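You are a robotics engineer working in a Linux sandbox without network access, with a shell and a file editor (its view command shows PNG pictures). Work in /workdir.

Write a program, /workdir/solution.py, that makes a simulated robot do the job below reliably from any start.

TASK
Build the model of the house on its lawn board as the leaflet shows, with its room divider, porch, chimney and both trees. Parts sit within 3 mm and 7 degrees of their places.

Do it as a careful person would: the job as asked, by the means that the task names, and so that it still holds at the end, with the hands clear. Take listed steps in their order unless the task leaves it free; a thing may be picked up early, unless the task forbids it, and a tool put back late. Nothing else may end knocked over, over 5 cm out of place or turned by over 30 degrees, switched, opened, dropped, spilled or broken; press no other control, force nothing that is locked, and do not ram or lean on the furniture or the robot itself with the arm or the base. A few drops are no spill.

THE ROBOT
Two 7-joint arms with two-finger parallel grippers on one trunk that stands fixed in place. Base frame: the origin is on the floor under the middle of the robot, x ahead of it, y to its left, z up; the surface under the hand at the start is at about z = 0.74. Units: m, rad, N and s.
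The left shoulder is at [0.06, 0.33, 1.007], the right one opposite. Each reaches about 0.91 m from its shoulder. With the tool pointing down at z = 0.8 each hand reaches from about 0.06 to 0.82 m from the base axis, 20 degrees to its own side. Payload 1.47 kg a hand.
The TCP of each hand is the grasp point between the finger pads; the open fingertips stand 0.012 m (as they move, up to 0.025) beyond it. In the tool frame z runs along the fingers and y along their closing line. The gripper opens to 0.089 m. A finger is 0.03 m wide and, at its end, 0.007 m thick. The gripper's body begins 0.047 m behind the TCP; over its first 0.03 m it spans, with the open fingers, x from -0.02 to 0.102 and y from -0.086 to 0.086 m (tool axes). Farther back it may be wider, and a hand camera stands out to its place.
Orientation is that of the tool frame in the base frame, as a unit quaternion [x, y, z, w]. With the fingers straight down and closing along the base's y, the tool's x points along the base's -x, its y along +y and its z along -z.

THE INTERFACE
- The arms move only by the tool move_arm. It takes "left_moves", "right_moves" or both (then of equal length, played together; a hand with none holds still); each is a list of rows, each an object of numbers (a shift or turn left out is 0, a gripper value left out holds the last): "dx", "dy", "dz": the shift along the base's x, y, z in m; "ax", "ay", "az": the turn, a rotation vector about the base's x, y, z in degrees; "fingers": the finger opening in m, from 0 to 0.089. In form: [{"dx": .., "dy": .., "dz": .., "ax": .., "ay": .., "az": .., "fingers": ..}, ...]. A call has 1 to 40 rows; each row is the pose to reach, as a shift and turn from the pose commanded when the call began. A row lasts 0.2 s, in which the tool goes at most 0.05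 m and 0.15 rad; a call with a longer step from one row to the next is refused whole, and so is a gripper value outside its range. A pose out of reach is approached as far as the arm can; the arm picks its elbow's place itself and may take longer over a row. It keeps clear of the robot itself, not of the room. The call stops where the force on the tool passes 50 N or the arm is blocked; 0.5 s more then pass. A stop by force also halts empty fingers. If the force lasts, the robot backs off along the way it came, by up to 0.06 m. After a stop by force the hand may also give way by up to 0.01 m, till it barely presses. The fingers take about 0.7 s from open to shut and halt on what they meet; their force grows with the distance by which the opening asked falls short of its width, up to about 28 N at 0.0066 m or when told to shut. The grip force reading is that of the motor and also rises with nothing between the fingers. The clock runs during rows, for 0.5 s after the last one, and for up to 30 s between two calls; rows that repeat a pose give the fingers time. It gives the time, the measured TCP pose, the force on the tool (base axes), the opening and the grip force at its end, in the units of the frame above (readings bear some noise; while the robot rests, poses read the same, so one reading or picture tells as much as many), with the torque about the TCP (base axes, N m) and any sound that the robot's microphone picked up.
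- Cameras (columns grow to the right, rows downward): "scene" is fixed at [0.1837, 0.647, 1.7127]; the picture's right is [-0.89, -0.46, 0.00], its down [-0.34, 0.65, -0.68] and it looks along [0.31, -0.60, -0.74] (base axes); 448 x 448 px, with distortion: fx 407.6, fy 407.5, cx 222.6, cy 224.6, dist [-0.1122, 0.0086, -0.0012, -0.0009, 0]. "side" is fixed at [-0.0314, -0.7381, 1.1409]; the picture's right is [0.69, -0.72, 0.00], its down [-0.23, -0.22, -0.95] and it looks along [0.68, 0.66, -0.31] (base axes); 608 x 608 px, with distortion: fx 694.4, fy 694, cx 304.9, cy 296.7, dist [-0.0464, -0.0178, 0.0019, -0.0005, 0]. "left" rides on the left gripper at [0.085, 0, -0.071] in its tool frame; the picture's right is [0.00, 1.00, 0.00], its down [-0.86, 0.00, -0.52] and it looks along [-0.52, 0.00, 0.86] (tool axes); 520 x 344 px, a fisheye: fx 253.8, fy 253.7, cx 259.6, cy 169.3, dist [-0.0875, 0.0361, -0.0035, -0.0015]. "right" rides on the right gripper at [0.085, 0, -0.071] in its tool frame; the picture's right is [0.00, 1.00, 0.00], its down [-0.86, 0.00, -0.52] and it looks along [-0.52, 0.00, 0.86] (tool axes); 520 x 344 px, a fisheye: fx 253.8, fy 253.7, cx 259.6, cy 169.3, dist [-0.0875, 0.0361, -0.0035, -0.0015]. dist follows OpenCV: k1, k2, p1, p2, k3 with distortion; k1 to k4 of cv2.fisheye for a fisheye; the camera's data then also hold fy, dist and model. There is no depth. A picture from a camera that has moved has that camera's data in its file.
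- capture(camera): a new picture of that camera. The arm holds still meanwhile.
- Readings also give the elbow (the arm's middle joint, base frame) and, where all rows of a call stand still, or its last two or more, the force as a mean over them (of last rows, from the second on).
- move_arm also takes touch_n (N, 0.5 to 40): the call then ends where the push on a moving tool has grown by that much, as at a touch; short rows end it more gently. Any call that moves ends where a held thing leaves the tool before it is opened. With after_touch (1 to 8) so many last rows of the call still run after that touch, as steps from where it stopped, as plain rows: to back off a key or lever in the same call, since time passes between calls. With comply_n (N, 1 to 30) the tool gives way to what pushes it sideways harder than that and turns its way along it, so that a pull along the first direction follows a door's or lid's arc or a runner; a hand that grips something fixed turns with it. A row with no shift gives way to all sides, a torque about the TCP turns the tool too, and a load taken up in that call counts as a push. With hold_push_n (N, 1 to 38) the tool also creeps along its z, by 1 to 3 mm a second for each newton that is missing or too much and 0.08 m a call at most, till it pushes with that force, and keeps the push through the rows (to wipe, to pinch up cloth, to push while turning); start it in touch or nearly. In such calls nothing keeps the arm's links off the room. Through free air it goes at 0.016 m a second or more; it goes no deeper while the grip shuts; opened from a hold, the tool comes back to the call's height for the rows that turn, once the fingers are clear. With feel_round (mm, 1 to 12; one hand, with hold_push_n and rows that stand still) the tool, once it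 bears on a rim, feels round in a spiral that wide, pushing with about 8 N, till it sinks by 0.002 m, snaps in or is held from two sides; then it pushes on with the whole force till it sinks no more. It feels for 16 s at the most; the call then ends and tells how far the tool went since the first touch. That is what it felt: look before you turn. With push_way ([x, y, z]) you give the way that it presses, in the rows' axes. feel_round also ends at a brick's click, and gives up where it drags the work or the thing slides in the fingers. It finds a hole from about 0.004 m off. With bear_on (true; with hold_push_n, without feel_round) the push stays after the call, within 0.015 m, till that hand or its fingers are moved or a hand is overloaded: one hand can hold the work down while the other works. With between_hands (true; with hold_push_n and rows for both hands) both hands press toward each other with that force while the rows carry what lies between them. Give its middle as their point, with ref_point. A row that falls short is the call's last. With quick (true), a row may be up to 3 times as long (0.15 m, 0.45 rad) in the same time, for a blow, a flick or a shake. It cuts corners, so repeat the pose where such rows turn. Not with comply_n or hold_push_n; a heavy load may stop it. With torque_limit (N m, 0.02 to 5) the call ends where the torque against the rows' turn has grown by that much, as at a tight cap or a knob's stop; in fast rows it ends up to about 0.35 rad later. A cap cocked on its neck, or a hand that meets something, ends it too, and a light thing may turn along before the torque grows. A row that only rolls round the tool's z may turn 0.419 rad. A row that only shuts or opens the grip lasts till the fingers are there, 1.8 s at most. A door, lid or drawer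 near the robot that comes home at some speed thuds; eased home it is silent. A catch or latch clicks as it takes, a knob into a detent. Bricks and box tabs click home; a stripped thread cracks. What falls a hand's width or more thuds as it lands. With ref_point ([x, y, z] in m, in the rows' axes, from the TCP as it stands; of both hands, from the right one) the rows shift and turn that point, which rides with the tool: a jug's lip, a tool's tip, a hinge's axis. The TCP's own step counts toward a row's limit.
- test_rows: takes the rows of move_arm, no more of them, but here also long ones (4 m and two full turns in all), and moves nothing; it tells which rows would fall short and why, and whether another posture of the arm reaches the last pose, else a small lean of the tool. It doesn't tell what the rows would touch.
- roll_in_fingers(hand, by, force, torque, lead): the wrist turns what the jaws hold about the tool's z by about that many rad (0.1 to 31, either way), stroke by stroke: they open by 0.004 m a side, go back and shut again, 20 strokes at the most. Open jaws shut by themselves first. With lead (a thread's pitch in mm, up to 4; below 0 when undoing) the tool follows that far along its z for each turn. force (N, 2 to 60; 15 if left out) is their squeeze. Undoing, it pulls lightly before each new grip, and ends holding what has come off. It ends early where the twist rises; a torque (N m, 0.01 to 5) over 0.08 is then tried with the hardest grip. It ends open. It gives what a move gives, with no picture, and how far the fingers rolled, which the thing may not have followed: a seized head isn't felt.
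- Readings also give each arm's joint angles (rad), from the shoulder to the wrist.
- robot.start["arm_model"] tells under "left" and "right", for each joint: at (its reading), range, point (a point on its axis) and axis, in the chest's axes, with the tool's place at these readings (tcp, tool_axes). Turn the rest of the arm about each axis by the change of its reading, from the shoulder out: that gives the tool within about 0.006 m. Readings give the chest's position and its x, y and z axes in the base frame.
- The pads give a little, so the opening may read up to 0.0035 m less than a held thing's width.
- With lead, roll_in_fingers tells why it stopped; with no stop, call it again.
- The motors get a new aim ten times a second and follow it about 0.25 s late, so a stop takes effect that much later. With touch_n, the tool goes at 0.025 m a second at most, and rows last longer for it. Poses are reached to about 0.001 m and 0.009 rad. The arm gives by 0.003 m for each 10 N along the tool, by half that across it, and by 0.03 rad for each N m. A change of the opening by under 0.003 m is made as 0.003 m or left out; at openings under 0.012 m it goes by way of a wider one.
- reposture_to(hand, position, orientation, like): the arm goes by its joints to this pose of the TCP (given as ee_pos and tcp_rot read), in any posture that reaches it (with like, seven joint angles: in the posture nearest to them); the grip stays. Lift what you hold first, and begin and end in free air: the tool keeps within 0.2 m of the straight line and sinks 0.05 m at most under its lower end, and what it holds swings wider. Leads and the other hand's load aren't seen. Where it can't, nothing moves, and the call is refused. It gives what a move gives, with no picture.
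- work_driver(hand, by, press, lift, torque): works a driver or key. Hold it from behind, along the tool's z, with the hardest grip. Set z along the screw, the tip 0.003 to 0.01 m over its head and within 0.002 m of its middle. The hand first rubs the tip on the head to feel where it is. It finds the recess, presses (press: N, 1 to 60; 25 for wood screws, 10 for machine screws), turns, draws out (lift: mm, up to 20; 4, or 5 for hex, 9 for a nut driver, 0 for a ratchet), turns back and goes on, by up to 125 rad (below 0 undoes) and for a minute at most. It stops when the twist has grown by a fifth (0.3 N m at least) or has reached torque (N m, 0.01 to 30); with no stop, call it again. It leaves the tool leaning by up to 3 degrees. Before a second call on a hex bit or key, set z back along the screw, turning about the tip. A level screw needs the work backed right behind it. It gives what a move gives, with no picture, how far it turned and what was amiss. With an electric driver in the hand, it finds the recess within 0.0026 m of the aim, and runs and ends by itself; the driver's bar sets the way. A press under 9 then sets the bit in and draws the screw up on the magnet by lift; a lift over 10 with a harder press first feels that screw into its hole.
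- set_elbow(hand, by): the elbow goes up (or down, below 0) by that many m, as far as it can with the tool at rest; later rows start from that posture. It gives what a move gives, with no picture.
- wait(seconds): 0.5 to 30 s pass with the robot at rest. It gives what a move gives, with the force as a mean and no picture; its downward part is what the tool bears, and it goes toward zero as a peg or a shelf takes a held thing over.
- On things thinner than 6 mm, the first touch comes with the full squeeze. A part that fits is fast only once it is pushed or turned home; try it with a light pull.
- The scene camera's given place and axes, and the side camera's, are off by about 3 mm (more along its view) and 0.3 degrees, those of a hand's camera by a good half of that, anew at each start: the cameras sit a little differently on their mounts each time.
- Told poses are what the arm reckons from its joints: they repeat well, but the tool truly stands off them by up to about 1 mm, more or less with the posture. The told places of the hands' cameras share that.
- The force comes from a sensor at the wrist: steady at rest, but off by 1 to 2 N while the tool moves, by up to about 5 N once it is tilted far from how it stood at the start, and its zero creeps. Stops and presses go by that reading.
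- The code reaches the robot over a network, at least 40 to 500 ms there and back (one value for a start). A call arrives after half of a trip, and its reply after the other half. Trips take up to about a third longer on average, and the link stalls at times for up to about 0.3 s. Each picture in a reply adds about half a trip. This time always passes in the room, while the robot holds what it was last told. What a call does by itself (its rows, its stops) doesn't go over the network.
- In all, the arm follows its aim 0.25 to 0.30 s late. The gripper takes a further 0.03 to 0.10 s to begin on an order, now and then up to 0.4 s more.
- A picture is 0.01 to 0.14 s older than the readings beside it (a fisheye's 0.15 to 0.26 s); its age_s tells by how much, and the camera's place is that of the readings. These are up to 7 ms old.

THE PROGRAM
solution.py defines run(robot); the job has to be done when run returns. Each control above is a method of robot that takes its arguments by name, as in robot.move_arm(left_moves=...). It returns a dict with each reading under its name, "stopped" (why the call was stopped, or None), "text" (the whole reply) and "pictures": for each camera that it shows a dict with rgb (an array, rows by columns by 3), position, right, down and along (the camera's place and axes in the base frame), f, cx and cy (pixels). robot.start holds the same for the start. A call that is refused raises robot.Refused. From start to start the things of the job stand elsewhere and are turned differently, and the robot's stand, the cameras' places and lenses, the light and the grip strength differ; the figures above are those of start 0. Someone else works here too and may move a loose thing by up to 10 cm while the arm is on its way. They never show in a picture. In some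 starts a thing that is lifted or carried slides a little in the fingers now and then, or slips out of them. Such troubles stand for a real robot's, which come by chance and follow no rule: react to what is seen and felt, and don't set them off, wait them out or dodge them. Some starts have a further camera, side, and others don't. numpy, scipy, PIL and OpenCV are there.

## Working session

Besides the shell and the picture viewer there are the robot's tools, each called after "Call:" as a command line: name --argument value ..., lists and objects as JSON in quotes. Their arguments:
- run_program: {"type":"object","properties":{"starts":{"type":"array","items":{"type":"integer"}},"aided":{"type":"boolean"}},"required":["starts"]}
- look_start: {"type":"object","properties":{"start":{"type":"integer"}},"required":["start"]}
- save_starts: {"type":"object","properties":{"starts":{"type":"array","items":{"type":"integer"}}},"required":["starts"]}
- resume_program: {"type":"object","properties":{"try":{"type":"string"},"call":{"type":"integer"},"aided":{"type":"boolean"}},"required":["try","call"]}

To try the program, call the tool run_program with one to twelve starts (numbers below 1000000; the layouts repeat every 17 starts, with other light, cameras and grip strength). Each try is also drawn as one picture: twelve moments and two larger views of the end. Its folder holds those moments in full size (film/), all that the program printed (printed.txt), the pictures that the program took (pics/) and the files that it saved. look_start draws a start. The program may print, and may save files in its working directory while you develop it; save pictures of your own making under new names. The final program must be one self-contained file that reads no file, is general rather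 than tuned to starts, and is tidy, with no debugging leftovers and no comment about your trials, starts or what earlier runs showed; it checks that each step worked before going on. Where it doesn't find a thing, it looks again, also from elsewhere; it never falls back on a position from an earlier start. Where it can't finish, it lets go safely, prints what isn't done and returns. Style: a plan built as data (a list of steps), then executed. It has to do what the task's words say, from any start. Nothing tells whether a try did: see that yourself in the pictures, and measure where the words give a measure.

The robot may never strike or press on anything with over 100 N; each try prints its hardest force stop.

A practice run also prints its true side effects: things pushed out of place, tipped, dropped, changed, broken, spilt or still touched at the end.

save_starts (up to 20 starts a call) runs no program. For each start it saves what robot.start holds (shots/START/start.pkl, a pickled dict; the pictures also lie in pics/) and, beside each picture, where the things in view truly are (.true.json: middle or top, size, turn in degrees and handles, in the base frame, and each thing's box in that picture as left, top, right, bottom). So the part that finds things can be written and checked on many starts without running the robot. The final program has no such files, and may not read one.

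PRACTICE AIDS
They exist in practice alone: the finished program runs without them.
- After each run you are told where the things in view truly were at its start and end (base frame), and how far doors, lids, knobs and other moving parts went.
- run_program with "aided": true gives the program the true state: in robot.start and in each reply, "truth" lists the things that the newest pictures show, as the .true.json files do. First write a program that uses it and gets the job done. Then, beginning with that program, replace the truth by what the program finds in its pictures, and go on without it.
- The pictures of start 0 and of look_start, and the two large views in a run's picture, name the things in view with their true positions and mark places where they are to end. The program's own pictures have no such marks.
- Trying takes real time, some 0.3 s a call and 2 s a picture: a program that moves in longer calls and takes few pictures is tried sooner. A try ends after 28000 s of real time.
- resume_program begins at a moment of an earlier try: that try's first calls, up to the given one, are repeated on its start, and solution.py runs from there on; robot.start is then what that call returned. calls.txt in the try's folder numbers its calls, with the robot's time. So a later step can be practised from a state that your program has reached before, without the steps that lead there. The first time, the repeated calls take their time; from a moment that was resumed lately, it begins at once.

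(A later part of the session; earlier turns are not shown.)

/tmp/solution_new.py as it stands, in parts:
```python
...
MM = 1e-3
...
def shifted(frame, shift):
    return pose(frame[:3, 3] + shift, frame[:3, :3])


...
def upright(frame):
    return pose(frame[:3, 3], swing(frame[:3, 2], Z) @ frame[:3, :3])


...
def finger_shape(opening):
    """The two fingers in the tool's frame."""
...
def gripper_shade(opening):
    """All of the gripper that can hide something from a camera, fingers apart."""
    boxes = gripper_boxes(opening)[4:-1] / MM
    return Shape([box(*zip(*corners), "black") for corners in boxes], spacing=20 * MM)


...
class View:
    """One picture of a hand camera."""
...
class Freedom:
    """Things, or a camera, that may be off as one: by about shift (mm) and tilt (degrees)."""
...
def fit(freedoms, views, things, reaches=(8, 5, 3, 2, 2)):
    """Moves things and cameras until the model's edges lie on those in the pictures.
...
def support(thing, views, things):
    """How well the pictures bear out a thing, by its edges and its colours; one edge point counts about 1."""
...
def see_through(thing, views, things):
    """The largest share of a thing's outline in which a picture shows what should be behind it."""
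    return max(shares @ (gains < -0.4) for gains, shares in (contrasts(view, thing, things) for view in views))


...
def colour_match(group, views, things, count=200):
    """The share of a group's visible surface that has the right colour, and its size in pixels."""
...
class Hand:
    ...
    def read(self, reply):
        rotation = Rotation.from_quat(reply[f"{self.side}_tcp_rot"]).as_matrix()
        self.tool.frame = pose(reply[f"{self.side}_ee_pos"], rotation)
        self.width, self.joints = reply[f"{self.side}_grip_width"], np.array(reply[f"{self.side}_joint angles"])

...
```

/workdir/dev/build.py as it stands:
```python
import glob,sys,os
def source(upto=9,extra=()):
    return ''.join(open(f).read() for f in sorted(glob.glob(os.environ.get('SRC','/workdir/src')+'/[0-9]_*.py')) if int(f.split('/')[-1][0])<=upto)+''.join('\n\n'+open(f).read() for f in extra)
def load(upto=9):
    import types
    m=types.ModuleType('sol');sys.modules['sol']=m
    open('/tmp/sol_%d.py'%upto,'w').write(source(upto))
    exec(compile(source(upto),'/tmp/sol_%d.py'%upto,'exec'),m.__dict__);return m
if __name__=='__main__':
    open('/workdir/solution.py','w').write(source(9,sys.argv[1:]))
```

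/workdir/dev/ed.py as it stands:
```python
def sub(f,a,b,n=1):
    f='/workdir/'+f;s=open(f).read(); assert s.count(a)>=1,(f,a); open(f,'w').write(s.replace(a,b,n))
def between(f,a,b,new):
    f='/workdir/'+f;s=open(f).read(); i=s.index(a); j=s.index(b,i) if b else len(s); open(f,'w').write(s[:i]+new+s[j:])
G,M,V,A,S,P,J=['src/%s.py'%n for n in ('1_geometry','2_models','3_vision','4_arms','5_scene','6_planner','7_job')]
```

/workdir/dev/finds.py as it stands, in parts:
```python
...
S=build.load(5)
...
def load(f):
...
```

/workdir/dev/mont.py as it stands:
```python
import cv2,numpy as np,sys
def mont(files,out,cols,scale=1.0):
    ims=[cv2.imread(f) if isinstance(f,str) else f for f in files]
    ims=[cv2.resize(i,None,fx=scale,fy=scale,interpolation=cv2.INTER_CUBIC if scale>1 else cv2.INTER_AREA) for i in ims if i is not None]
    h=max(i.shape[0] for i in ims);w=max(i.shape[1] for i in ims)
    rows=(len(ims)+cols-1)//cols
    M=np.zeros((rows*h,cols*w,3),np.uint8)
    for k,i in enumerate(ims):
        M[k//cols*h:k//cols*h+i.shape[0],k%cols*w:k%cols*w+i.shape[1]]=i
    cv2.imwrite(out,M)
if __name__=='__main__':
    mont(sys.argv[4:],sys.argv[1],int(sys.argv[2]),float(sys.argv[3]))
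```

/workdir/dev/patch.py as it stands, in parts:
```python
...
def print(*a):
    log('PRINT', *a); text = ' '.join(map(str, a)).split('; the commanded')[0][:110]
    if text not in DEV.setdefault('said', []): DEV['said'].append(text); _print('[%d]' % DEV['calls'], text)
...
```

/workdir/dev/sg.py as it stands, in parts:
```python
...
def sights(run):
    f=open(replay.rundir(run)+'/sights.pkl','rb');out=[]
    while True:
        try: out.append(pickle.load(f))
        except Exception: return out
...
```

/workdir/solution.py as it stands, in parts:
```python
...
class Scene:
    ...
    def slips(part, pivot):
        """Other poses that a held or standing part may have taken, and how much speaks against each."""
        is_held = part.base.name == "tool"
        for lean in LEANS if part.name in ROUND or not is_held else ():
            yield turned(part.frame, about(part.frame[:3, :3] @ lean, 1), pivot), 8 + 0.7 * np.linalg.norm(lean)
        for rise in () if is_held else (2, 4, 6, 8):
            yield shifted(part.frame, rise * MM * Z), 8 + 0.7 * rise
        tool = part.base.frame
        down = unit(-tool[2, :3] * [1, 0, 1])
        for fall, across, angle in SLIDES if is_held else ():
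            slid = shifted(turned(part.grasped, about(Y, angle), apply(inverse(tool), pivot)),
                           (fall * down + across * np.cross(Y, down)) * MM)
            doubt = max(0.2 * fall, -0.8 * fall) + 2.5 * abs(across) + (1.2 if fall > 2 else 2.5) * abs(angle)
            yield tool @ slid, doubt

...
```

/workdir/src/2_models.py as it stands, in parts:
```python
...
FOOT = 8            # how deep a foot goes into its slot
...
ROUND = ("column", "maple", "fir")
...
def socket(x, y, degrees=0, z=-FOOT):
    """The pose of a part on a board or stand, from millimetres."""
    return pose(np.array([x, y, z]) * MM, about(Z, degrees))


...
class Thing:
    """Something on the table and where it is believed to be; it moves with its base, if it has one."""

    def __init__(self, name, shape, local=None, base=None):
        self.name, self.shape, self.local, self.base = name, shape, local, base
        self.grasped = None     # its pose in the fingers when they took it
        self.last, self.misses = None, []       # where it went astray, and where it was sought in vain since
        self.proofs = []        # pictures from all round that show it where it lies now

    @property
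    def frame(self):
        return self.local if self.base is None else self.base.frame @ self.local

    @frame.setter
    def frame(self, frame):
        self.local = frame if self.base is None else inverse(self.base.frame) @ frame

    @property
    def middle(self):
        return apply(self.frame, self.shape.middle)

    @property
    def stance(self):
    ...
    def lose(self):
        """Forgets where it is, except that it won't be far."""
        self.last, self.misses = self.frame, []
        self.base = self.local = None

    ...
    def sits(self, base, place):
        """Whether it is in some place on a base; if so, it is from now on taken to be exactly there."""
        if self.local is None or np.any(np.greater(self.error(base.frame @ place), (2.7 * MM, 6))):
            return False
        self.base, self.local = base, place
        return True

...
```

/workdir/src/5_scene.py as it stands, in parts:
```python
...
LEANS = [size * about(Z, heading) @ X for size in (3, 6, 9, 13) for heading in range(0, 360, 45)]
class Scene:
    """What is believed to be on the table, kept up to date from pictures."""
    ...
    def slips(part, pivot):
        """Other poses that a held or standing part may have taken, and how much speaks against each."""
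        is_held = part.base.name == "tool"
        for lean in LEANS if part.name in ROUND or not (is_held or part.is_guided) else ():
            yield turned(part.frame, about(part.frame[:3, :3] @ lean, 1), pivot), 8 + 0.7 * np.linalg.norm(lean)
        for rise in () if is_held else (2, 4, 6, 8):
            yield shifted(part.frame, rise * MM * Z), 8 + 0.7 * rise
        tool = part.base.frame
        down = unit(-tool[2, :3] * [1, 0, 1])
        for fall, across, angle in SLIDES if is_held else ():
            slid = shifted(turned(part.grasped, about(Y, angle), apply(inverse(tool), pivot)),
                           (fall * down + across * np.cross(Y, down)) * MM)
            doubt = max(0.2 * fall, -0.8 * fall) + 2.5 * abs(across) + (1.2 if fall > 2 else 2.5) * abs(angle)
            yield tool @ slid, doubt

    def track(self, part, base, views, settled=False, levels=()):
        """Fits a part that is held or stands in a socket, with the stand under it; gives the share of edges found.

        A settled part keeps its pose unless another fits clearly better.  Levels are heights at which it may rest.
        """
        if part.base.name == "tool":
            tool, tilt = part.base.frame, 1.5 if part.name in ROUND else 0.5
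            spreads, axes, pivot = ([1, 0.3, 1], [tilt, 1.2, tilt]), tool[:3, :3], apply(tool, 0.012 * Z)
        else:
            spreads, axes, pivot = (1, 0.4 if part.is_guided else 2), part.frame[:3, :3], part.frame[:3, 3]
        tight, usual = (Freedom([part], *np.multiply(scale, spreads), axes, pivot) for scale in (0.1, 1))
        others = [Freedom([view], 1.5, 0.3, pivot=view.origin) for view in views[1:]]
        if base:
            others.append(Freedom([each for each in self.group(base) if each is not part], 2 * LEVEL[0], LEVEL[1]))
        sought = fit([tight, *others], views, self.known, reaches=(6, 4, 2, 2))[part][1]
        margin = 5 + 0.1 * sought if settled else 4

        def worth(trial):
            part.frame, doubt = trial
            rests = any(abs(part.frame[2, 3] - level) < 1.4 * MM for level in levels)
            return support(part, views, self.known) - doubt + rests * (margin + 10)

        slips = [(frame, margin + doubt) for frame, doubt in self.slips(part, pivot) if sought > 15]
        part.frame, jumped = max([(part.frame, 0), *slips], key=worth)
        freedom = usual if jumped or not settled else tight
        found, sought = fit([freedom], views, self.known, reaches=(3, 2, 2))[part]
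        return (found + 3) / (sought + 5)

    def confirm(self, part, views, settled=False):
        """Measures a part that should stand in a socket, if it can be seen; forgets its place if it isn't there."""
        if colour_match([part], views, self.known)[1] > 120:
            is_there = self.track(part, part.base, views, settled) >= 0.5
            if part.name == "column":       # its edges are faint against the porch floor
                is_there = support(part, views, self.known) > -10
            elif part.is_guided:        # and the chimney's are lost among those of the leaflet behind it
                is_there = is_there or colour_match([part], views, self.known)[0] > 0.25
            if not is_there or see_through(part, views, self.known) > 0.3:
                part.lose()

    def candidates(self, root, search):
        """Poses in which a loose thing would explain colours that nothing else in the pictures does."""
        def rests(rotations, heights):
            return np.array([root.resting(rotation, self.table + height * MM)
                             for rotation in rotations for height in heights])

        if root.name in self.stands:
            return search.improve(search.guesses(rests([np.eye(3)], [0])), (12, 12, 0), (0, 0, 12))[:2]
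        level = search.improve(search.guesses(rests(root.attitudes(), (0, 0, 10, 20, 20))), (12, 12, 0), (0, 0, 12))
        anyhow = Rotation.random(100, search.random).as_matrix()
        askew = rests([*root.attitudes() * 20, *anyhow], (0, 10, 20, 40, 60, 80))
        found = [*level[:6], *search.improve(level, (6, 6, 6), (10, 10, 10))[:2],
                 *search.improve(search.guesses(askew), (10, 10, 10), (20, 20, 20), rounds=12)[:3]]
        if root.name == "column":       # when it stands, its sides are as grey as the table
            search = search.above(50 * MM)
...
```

```bash
cd /workdir/dev; export OMP_NUM_THREADS=1 OPENBLAS_NUM_THREADS=1
python3 - <<'EOF'
from ed import *
sub(M,'''    @property
    def is_guided(self):
        """Whether the hole in the roof keeps it upright."""
        return self.name == "chimney" and self.base.name == "board"

''','')
sub(S,"for lean in LEANS if part.name in ROUND or not (is_held or part.is_guided) else ():","for lean in LEANS if part.name in ROUND or not is_held else ():")
sub(S,"(1, 0.4 if part.is_guided else 2)","(1, 2)")
sub(S,"""            elif part.is_guided:        # and the chimney's are lost among those of the leaflet behind it
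                is_there = is_there or colour_match([part], views, self.known)[0] > 0.25
""","")
EOF
diff -ru /tmp/src_034 ../src
cat > chreg.py <<'EOF'
import glob,pickle,sys,time,numpy as np,fx,os,replay
from finds import S,err
np.set_printoptions(precision=0,suppress=True,linewidth=200)
def test(sc,part,views):
    out=[];base=sc.stands['board'].frame@S.socket(50,53);fr=[v.frame for v in views]
    for rise in (0,8):
        best=-1e9
        part.frame=S.shifted(base,rise*S.MM*S.Z)
        S.fit([S.Freedom([part],[1.2,1.2,0.3],0.6)],views,sc.known,reaches=(4,3,2))
        out.append([S.support(part,[v],sc.known) for v in views])
    out=np.array(out);return out
if sys.argv[1]=='a':
  for d in sorted(glob.glob('/workdir/runs/0[12]*/sights.pkl')):
    name=d.split('/')[-2];run='%d.%s'%(int(name[:3]),name.split('start')[1])
    if int(name[:3])<19 or int(name[:3])>21: continue
    f=open(d,'rb')
    while True:
        try: r=pickle.load(f)
        except Exception: break
        if fx.NAMES[r['part']]!='chimney' or r['tool'] is not None or r['base']!=0: continue
        r=dict(r,bounds=np.array([(0.2,-0.7),(0.95,0.7)]),views=[dict(v,truth=r['truth']) for v in r['views']])
        r,sc,part,views,truth=fx.get(run,r);o=test(sc,part,views)
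        print(run,views[-1].call,r.get('settled'),truth and truth[0]['centre'][2],'seated',o[0],'raised',o[1],'diff %.0f'%(o[1]-o[0]).sum(),flush=True)
else:
  for pair,settled,vs,things,table in pickle.load(open('/tmp/ch173.pkl','rb')):
    sc=S.Scene();sc.table=table
    for t,(l,b) in zip(sc.everything,things): t.local,t.base=l,None if b is None else sc.everything[b]
    views=[]
    for d in vs:
        v=S.View.__new__(S.View);v.__dict__.update(d);w=0.033 if not settled else 0.0887
        v.grippers=[S.Thing(n,S.finger_shape(0.033 if not settled and k==2 else 0.089) if n=='fingers' else S.gripper_shade(0.033 if not settled and k==3 else 0.089),f) for k,(n,f) in enumerate(d['hands'])];views.append(v)
    part=next(p for p in sc.parts if p.name=='chimney');o=test(sc,part,views)
    print(pair,settled,'seated',o[0],'raised',o[1],'diff %.0f'%(o[1]-o[0]).sum(),flush=True)
EOF
(timeout 200 python3 chreg.py a > /tmp/a.txt 2>&1 &  timeout 200 python3 chreg.py b > /tmp/b.txt 2>&1; wait); cat /tmp/a.txt /tmp/b.txt
```

```text
diff -ru /tmp/src_034/5_scene.py ../src/5_scene.py
--- /tmp/src_034/5_scene.py	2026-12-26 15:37:43.681164091 +0000
+++ ../src/5_scene.py	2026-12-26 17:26:31.809220489 +0000
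@@ -102,6 +102,8 @@
         if self.is_socketed(root):
             return counts
         free, needed = root.frame, 0.9 if self.is_propped(root) else 0.7 * (counts[0] > 0.65 * counts[1])
+        if root.name == "maple" and free[2, 2] > 0.8:       # its crown often hides the trunk, which alone shows a tilt
+            root.frame = turned(free, swing(free[:3, 2], Z), apply(free, root.shape.centre))
         self.settle(root)
         at_rest = fit([Freedom(group, [4, 4, 0.4], [0.2, 0.2, 3])], views, self.known, reaches=(5, 3, 2, 2))[root]
         if at_rest[0] >= needed * counts[0]:
diff -ru /tmp/src_034/6_planner.py ../src/6_planner.py
--- /tmp/src_034/6_planner.py	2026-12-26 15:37:43.681178931 +0000
+++ ../src/6_planner.py	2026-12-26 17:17:47.281835648 +0000
@@ -378,6 +378,25 @@
             if hand.arm.stretch(path).max() < 0.99 and hand.arm.follow([*path, place], joints) is not None:
                 return list(path)
 
+    def way_out(self, hand, part):
+        """The shortest level shift that takes a pinched part from under the eaves; None if it isn't under them."""
+        model, top = self.scene.group(self.scene.stands["board"]), apply(part.frame, part.shape.hull)[:, 2].max()
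+        eaves = [apply(each.frame, each.shape.cloud) for each in model if each.name in ("roof", "canopy")]
+        cloud, envelope = self.scene.cloud(without=[part]), Envelope(hand.width, 0, 2 * MM)
+
+        def hooks(way, margin):
+            return any(touches(part.shape, shifted(part.frame, way + lift * MM * Z), points[points[:, 2] > top], margin)
+                       for points in eaves for lift in range(0, 120, 6))
+
+        if hooks(0, 2 * MM) and not self.scene.is_socketed(part):
+            for length, heading in itertools.product(range(10, 80, 5), range(0, 360, 30)):
+                way = length * MM * about(Z, heading) @ X
+                steps = [share * way + 4 * MM * Z for share in (0.3, 0.6, 1)]
+                if not hooks(way, 7 * MM) and not any(touches(part.shape, shifted(part.frame, step), cloud, 0)
+                                                      or envelope.hits(shifted(hand.frame, step), cloud)
+                                                      for step in steps):
+                    return way
+
     def onward(self, hand, part, goal):
         """The way for a part that is in the hand already, or None; the elbow may have to shift on it."""
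         hold, cloud = inverse(part.local), self.scene.cloud(without=[part])
diff -ru /tmp/src_034/7_job.py ../src/7_job.py
--- /tmp/src_034/7_job.py	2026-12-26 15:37:43.681198131 +0000
+++ ../src/7_job.py	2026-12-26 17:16:30.671829002 +0000
@@ -189,6 +189,9 @@
             giver.grip(giver.pinch.opening)
             giver.move(backed(giver.frame, 2 * STAND_OFF), step=0.015)
             self.rest(giver)
+        elif root is part and (way := self.planner.way_out(hand, part)) is not None:
+            hand.move(shifted(hand.frame, 4 * MM * Z), shifted(hand.frame, 4 * MM * Z + way), step=0.005)
+            plan.route.insert(0, shifted(plan.route[0], way))
 
     @staticmethod
     def clearance(part, tool, opening):
19.103 551 None 0.82 seated [89. 47.] raised [42. 23.] diff -71
19.103 630 None 0.82 seated [28.  6.] raised [14. -6.] diff -27
19.106 526 None 0.82 seated [65. 49.] raised [ 7. 17.] diff -89
19.110 720 None 0.82 seated [71. 39.] raised [34. 11.] diff -65
19.111 873 None 0.82 seated [59. 35.] raised [7. 8.] diff -78
19.111 1182 None 0.82 seated [16.  5.] raised [ 6. -3.] diff -17
20.114 620 False 0.82 seated [84. 30.] raised [27. 16.] diff -70
20.114 698 True 0.82 seated [27. 37.] raised [15.  7.] diff -42
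20.114 738 True 0.82 seated [27. 11.] raised [12.  2.] diff -23
20.115 471 False 0.82 seated [62. 36.] raised [-10.  14.] diff -93
20.115 575 True 0.82 seated [20.  1.] raised [ 7. -5.] diff -20
20.118 429 False 0.82 seated [65. 43.] raised [-13.  20.] diff -101
20.118 509 True 0.82 seated [31.  5.] raised [14.  0.] diff -21
20.119 694 False 0.82 seated [ 2. 47.] raised [-22.  18.] diff -52
20.119 778 True 0.82 seated [20. 24.] raised [7. 4.] diff -34
20.119 843 True 0.82 seated [16. 19.] raised [5. 1.] diff -29
20.123 606 False 0.82 seated [72. 35.] raised [31.  4.] diff -72
20.123 702 True 0.82 seated [29. 36.] raised [17.  6.] diff -42
20.123 742 True 0.82 seated [26. 33.] raised [13.  7.] diff -39
20.124 663 False 0.82 seated [71. 43.] raised [26. 15.] diff -72
20.124 743 True 0.82 seated [ 6. 31.] raised [ 1. 11.] diff -24
20.124 838 True 0.82 seated [29. 23.] raised [11.  1.] diff -40
20.124 989 True 0.82 seated [25.  3.] raised [7. 2.] diff -18
20.125 470 False 0.82 seated [55. 24.] raised [11.  9.] diff -59
20.125 549 True 0.82 seated [12. 28.] raised [2. 6.] diff -32
21.126 633 False 0.829 seated [12. 20.] raised [56.  8.] diff 31
21.126 644 True 0.829 seated [14.  4.] raised [33.  2.] diff 17
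21.126 650 False 0.829 seated [45.] raised [70.] diff 25
21.126 690 False 0.82 seated [73. 13.] raised [33. -1.] diff -54
21.126 778 True 0.82 seated [29.  7.] raised [9. 3.] diff -25
21.128 716 False 0.82 seated [62. 45.] raised [ 9. 15.] diff -83
21.128 793 True 0.82 seated [21. -6.] raised [ 9. -3.] diff -8
21.129 535 False 0.82 seated [71. 39.] raised [-11.  22.] diff -98
21.129 615 True 0.82 seated [29. 25.] raised [14.  3.] diff -37
21.129 658 True 0.82 seated [31.  4.] raised [14.  3.] diff -19
21.130 601 False 0.82 seated [65. 21.] raised [11. 27.] diff -47
21.130 681 True 0.82 seated [28. 31.] raised [13.  4.] diff -42
21.130 743 True 0.82 seated [26. 10.] raised [10.  2.] diff -24
21.131 705 False 0.82 seated [69. 20.] raised [24.  6.] diff -59
21.131 807 True 0.82 seated [27.  7.] raised [13.  1.] diff -20
21.132 563 False 0.82 seated [53. 33.] raised [-1. 21.] diff -65
21.132 609 True 0.82 seated [25. 29.] raised [7. 1.] diff -46
21.132 687 True 0.82 seated [24. 29.] raised [7. 1.] diff -45
21.132 749 True 0.82 seated [25. 10.] raised [7. 2.] diff -25
21.133 866 False 0.82 seated [71. 41.] raised [35. 10.] diff -68
21.133 955 True 0.82 seated [ 0. 13.] raised [1. 2.] diff -10
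21.135 576 False 0.82 seated [76. 26.] raised [13. 11.] diff -78
21.135 674 True 0.82 seated [20.  9.] raised [2. 2.] diff -24
21.136 740 False 0.82 seated [73. 45.] raised [37.  4.] diff -77
21.136 813 True 0.82 seated [17. 10.] raised [4. 3.] diff -19
21.137 602 False 0.82 seated [111.  36.] raised [64.  9.] diff -74
21.137 680 True 0.82 seated [ 4. 37.] raised [ 0. 14.] diff -26
(538, 539) 0 seated [44. -3.] raised [43.  9.] diff 11
(691, 692) 0 seated [98. 11.] raised [92. 33.] diff 16
(869, 870) 0 seated [16.  8.] raised [67. 23.] diff 65
(919, 920) 0 seated [66. 16.] raised [26.  8.] diff -48
(615, 619) 1 seated [ 8. -6.] raised [30. -1.] diff 27
(645, 649) 1 seated [ 5. 15.] raised [25. 40.] diff 45
(719, 723) 1 seated [ 3. 11.] raised [29. 41.] diff 55
(727, 731) 1 seated [-2. 10.] raised [18. 37.] diff 47
(877, 881) 1 seated [  9. -16.] raised [ 28. -15.] diff 20
(885, 889) 1 seated [  8. -15.] raised [ 27. -11.] diff 23
```

```bash
cd /workdir/dev; export OMP_NUM_THREADS=1 OPENBLAS_NUM_THREADS=1; grep -n "def socket" -A4 ../src/*.py | cut -c1-170
python3 - <<'EOF'
from ed import *
sub(S,'''        if colour_match([part], views, self.known)[1] > 120:
            is_there = self.track(part, part.base, views, settled) >= 0.5
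            if part.name == "column":       # its edges are faint against the porch floor
                is_there = support(part, views, self.known) > -10
            if not is_there or see_through(part, views, self.known) > 0.3:
                part.lose()
''','''        if colour_match([part], views, self.known)[1] > 120:
            if (part.name, part.base.name) == ("chimney", "board"):
                is_there = self.plumb(part, views) > -10
            else:
                is_there = self.track(part, part.base, views, settled) >= 0.5
            if part.name == "column":       # its edges are faint against the porch floor
                is_there = support(part, views, self.known) > -10
            if not is_there or see_through(part, views, self.known) > 0.3:
                part.lose()

    def plumb(self, chimney, views):
        """Sees whether the chimney, which the roof keeps upright, is in its socket or on the rim; gives its support."""
        def worth(local):
            chimney.local = local
            fit([Freedom([chimney], [1.2, 1.2, 0.3], 0.6)], views, self.known, reaches=(4, 3, 2))
            return support(chimney, views, self.known)

        raised = shifted(upright(chimney.local), -chimney.local[2, 3] * Z)
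        levels = shifted(raised, -FOOT * MM * Z), raised
        worths = [worth(local) for local in levels]
        chimney.local = levels[np.argmax(worths)]
        return max(worths)
''')
EOF
cat > chreg.py <<'EOF'
import glob,pickle,sys,time,numpy as np,fx,os,replay
from finds import S,err
np.set_printoptions(precision=1,suppress=True,linewidth=200)
def test(sc,part,views,settled):
    th=S.see_through(part,views,sc.known);sc.confirm(part,views,settled)
    return 'LOST' if part.local is None else 'sits' if part.sits(sc.stands['board'],S.socket(50,53)) else 'off %s'%((part.local-S.socket(50,53))[:3,3]/S.MM),round(th,2)
if sys.argv[1]=='a':
  for d in sorted(glob.glob('/workdir/runs/0[12]*/sights.pkl')):
    name=d.split('/')[-2];run='%d.%s'%(int(name[:3]),name.split('start')[1])
    if int(name[:3])<19 or int(name[:3])>21: continue
    f=open(d,'rb')
    while True:
        try: r=pickle.load(f)
        except Exception: break
        if fx.NAMES[r['part']]!='chimney' or r['tool'] is not None or r['base']!=0: continue
        r=dict(r,bounds=np.array([(0.2,-0.7),(0.95,0.7)]),views=[dict(v,truth=r['truth']) for v in r['views']])
        r,sc,part,views,truth=fx.get(run,r)
        print(truth and truth[0]['centre'][2],*test(sc,part,views,r.get('settled')),end=' | ',flush=True)
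else:
  for pair,settled,vs,things,table in pickle.load(open('/tmp/ch173.pkl','rb')):
   for gone in (0,1):
    sc=S.Scene();sc.table=table
    for t,(l,b) in zip(sc.everything,things): t.local,t.base=l,None if b is None else sc.everything[b]
    views=[]
    for d in vs:
        v=S.View.__new__(S.View);v.__dict__.update(d);w=0.033 if not settled else 0.0887
        v.grippers=[S.Thing(n,S.finger_shape(0.033 if not settled and k==2 else 0.089) if n=='fingers' else S.gripper_shade(0.033 if not settled and k==3 else 0.089),f) for k,(n,f) in enumerate(d['hands'])];views.append(v)
    part=next(p for p in sc.parts if p.name=='chimney')
    if gone: part.local=S.socket(-50,53)
    print(pair,'elsewhere' if gone else '',*test(sc,part,views,settled),flush=True)
EOF
(timeout 200 python3 chreg.py a > /tmp/a.txt 2>&1 &  timeout 200 python3 chreg.py b > /tmp/b.txt 2>&1; wait); cat /tmp/a.txt; echo; cat /tmp/b.txt
```

```text
../src/2_models.py:131:def socket(x, y, degrees=0, z=-FOOT):
../src/2_models.py-132-    """The pose of a part on a board or stand, from millimetres."""
../src/2_models.py-133-    return pose(np.array([x, y, z]) * MM, about(Z, degrees))
../src/2_models.py-134-
../src/2_models.py-135-
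0.82 sits 0.01 | 0.82 sits 0.03 | 0.82 sits 0.03 | 0.82 sits 0.06 | 0.82 sits 0.03 | 0.82 sits 0.01 | 0.82 sits 0.02 | 0.82 sits 0.01 | 0.82 sits 0.0 | 0.82 sits 0.02 | 0.82 sits 0.02 | 0.82 sits 0.03 | 0.82 sits 0.0 | 0.82 sits 0.08 | 0.82 sits 0.02 | 0.82 sits 0.02 | 0.82 sits 0.02 | 0.82 sits 0.0 | 0.82 sits 0.01 | 0.82 sits 0.06 | 0.82 sits 0.02 | 0.82 sits 0.01 | 0.82 sits 0.01 | 0.82 sits 0.03 | 0.82 sits 0.01 | 0.829 off [0. 0. 8.] 0.01 | 0.829 off [1.2 4.1 8. ] 0.03 | 0.829 off [1.3 4.  8. ] 0.2 | 0.82 sits 0.08 | 0.82 sits 0.01 | 0.82 sits 0.03 | 0.82 sits 0.01 | 0.82 sits 0.02 | 0.82 sits 0.01 | 0.82 sits 0.0 | 0.82 sits 0.03 | 0.82 sits 0.01 | 0.82 sits 0.0 | 0.82 sits 0.02 | 0.82 sits 0.0 | 0.82 sits 0.0 | 0.82 sits 0.01 | 0.82 sits 0.01 | 0.82 sits 0.01 | 0.82 sits 0.06 | 0.82 sits 0.04 | 0.82 sits 0.03 | 0.82 sits 0.0 | 0.82 sits 0.04 | 0.82 sits 0.0 | 0.82 sits 0.01 | 0.82 sits 0.01 | 
(538, 539)  off [-0. -0.  8.] 0.06
(538, 539) elsewhere LOST 0.33
(691, 692)  off [-0. -0.  8.] 0.09
(691, 692) elsewhere LOST 0.38
(869, 870)  off [-0. -0.  8.] 0.11
(869, 870) elsewhere LOST 0.38
(919, 920)  sits 0.03
(919, 920) elsewhere LOST 0.36
(615, 619)  off [ 0. -0.  8.] 0.02
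(615, 619) elsewhere LOST 0.11
(645, 649)  off [0. 0. 8.] 0.01
(645, 649) elsewhere LOST 0.13
(719, 723)  off [ 0. -0.  8.] 0.03
(719, 723) elsewhere LOST 0.12
(727, 731)  off [ 0. -0.  8.] 0.02
(727, 731) elsewhere LOST 0.13
(877, 881)  off [0. 0. 8.] 0.02
(877, 881) elsewhere LOST 0.11
(885, 889)  off [ 0. -0.  8.] 0.04
(885, 889) elsewhere LOST 0.11
```

```bash
cd /workdir/dev; export OMP_NUM_THREADS=1 OPENBLAS_NUM_THREADS=1; D=0.5 python3 cl.py 35.162 640 1330 0.67 -0.05 0.82 0.13 "" 3; cp ../view/a.png ../view/b.png;  D=0.5 python3 cl.py 35.168 560 1300 0.6 0.0 0.80 0.12 "" 3
```

```text
38
29
```

View /workdir/view/b.png

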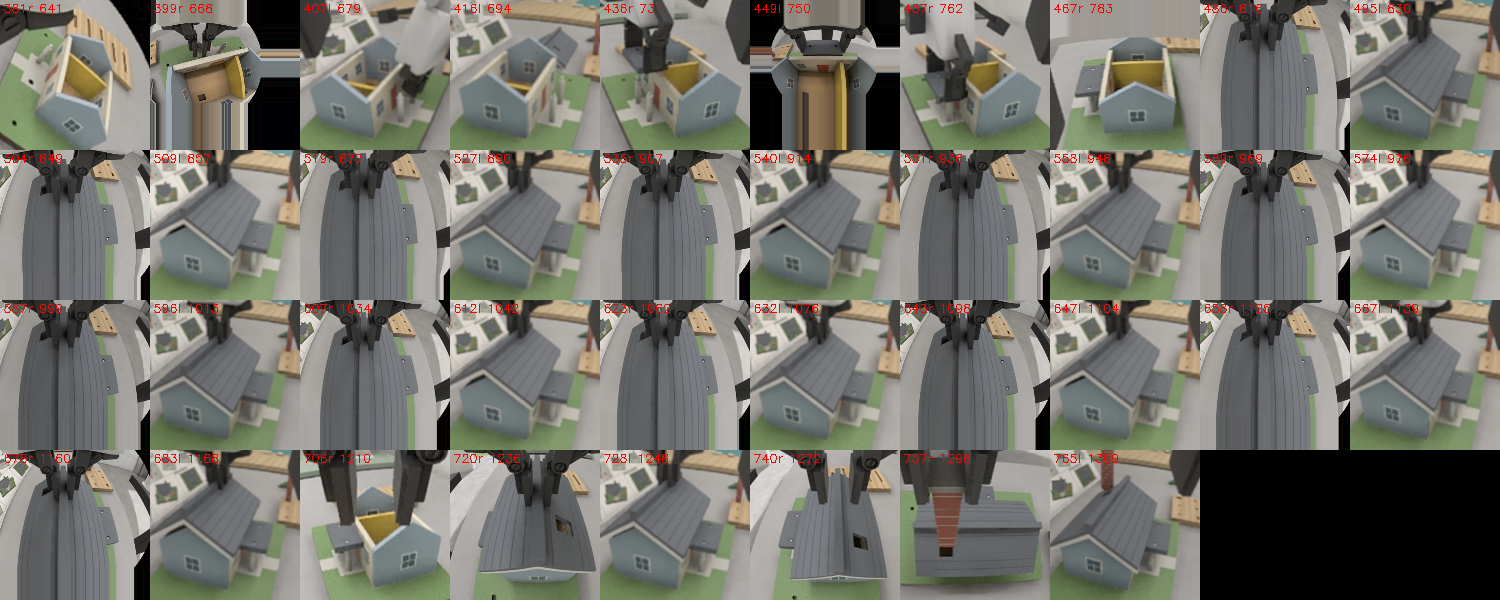

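View /workdir/view/a.png

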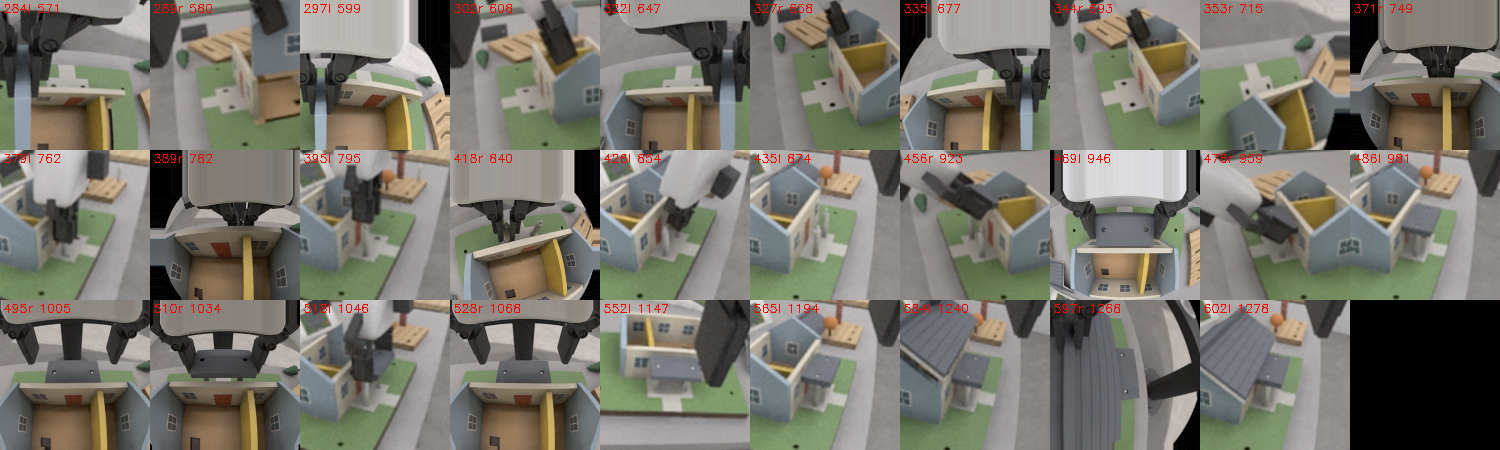

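```bash
cd /workdir/dev; export OMP_NUM_THREADS=1 OPENBLAS_NUM_THREADS=1; python3 build.py; awk 'length>120' ../solution.py | wc -l; python3 -c "
import ast,sys;src=open('/workdir/solution.py').read();ast.parse(src);ns={};exec(compile(src,'s','exec'),ns);print('ok',len(src.splitlines()))"; grep -n "DEV\|pickle\|open(" ../solution.py; cp ../solution.py /tmp/solution_036.py; rm -rf /tmp/src_036; cp -r ../src /tmp/src_036; diff /tmp/solution_new.py ../solution.py
```

```text
0
ok 2400
1127a1128,1129
>         if root.name == "maple" and free[2, 2] > 0.8:       # its crown often hides the trunk, which alone shows a tilt
>             root.frame = turned(free, swing(free[:3, 2], Z), apply(free, root.shape.centre))
1193c1195,1198
<             is_there = self.track(part, part.base, views, settled) >= 0.5
---
>             if (part.name, part.base.name) == ("chimney", "board"):
>                 is_there = self.plumb(part, views) > -10
>             else:
>                 is_there = self.track(part, part.base, views, settled) >= 0.5
1198a1204,1216
>     def plumb(self, chimney, views):
>         """Sees whether the chimney, which the roof keeps upright, is in its socket or on the rim; gives its support."""
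>         def worth(local):
>             chimney.local = local
>             fit([Freedom([chimney], [1.2, 1.2, 0.3], 0.6)], views, self.known, reaches=(4, 3, 2))
>             return support(chimney, views, self.known)
> 
>         raised = shifted(upright(chimney.local), -chimney.local[2, 3] * Z)
>         levels = shifted(raised, -FOOT * MM * Z), raised
>         worths = [worth(local) for local in levels]
>         chimney.local = levels[np.argmax(worths)]
>         return max(worths)
> 
1680a1699,1717
>     def way_out(self, hand, part):
>         """The shortest level shift that takes a pinched part from under the eaves; None if it isn't under them."""
>         model, top = self.scene.group(self.scene.stands["board"]), apply(part.frame, part.shape.hull)[:, 2].max()
>         eaves = [apply(each.frame, each.shape.cloud) for each in model if each.name in ("roof", "canopy")]
>         cloud, envelope = self.scene.cloud(without=[part]), Envelope(hand.width, 0, 2 * MM)
> 
>         def hooks(way, margin):
>             return any(touches(part.shape, shifted(part.frame, way + lift * MM * Z), points[points[:, 2] > top], margin)
>                        for points in eaves for lift in range(0, 120, 6))
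> 
>         if hooks(0, 2 * MM) and not self.scene.is_socketed(part):
>             for length, heading in itertools.product(range(10, 80, 5), range(0, 360, 30)):
>                 way = length * MM * about(Z, heading) @ X
>                 steps = [share * way + 4 * MM * Z for share in (0.3, 0.6, 1)]
>                 if not hooks(way, 7 * MM) and not any(touches(part.shape, shifted(part.frame, step), cloud, 0)
>                                                       or envelope.hits(shifted(hand.frame, step), cloud)
>                                                       for step in steps):
>                     return way
> 
1924a1962,1964
>         elif root is part and (way := self.planner.way_out(hand, part)) is not None:
>             hand.move(shifted(hand.frame, 4 * MM * Z), shifted(hand.frame, 4 * MM * Z + way), step=0.005)
>             plan.route.insert(0, shifted(plan.route[0], way))
```

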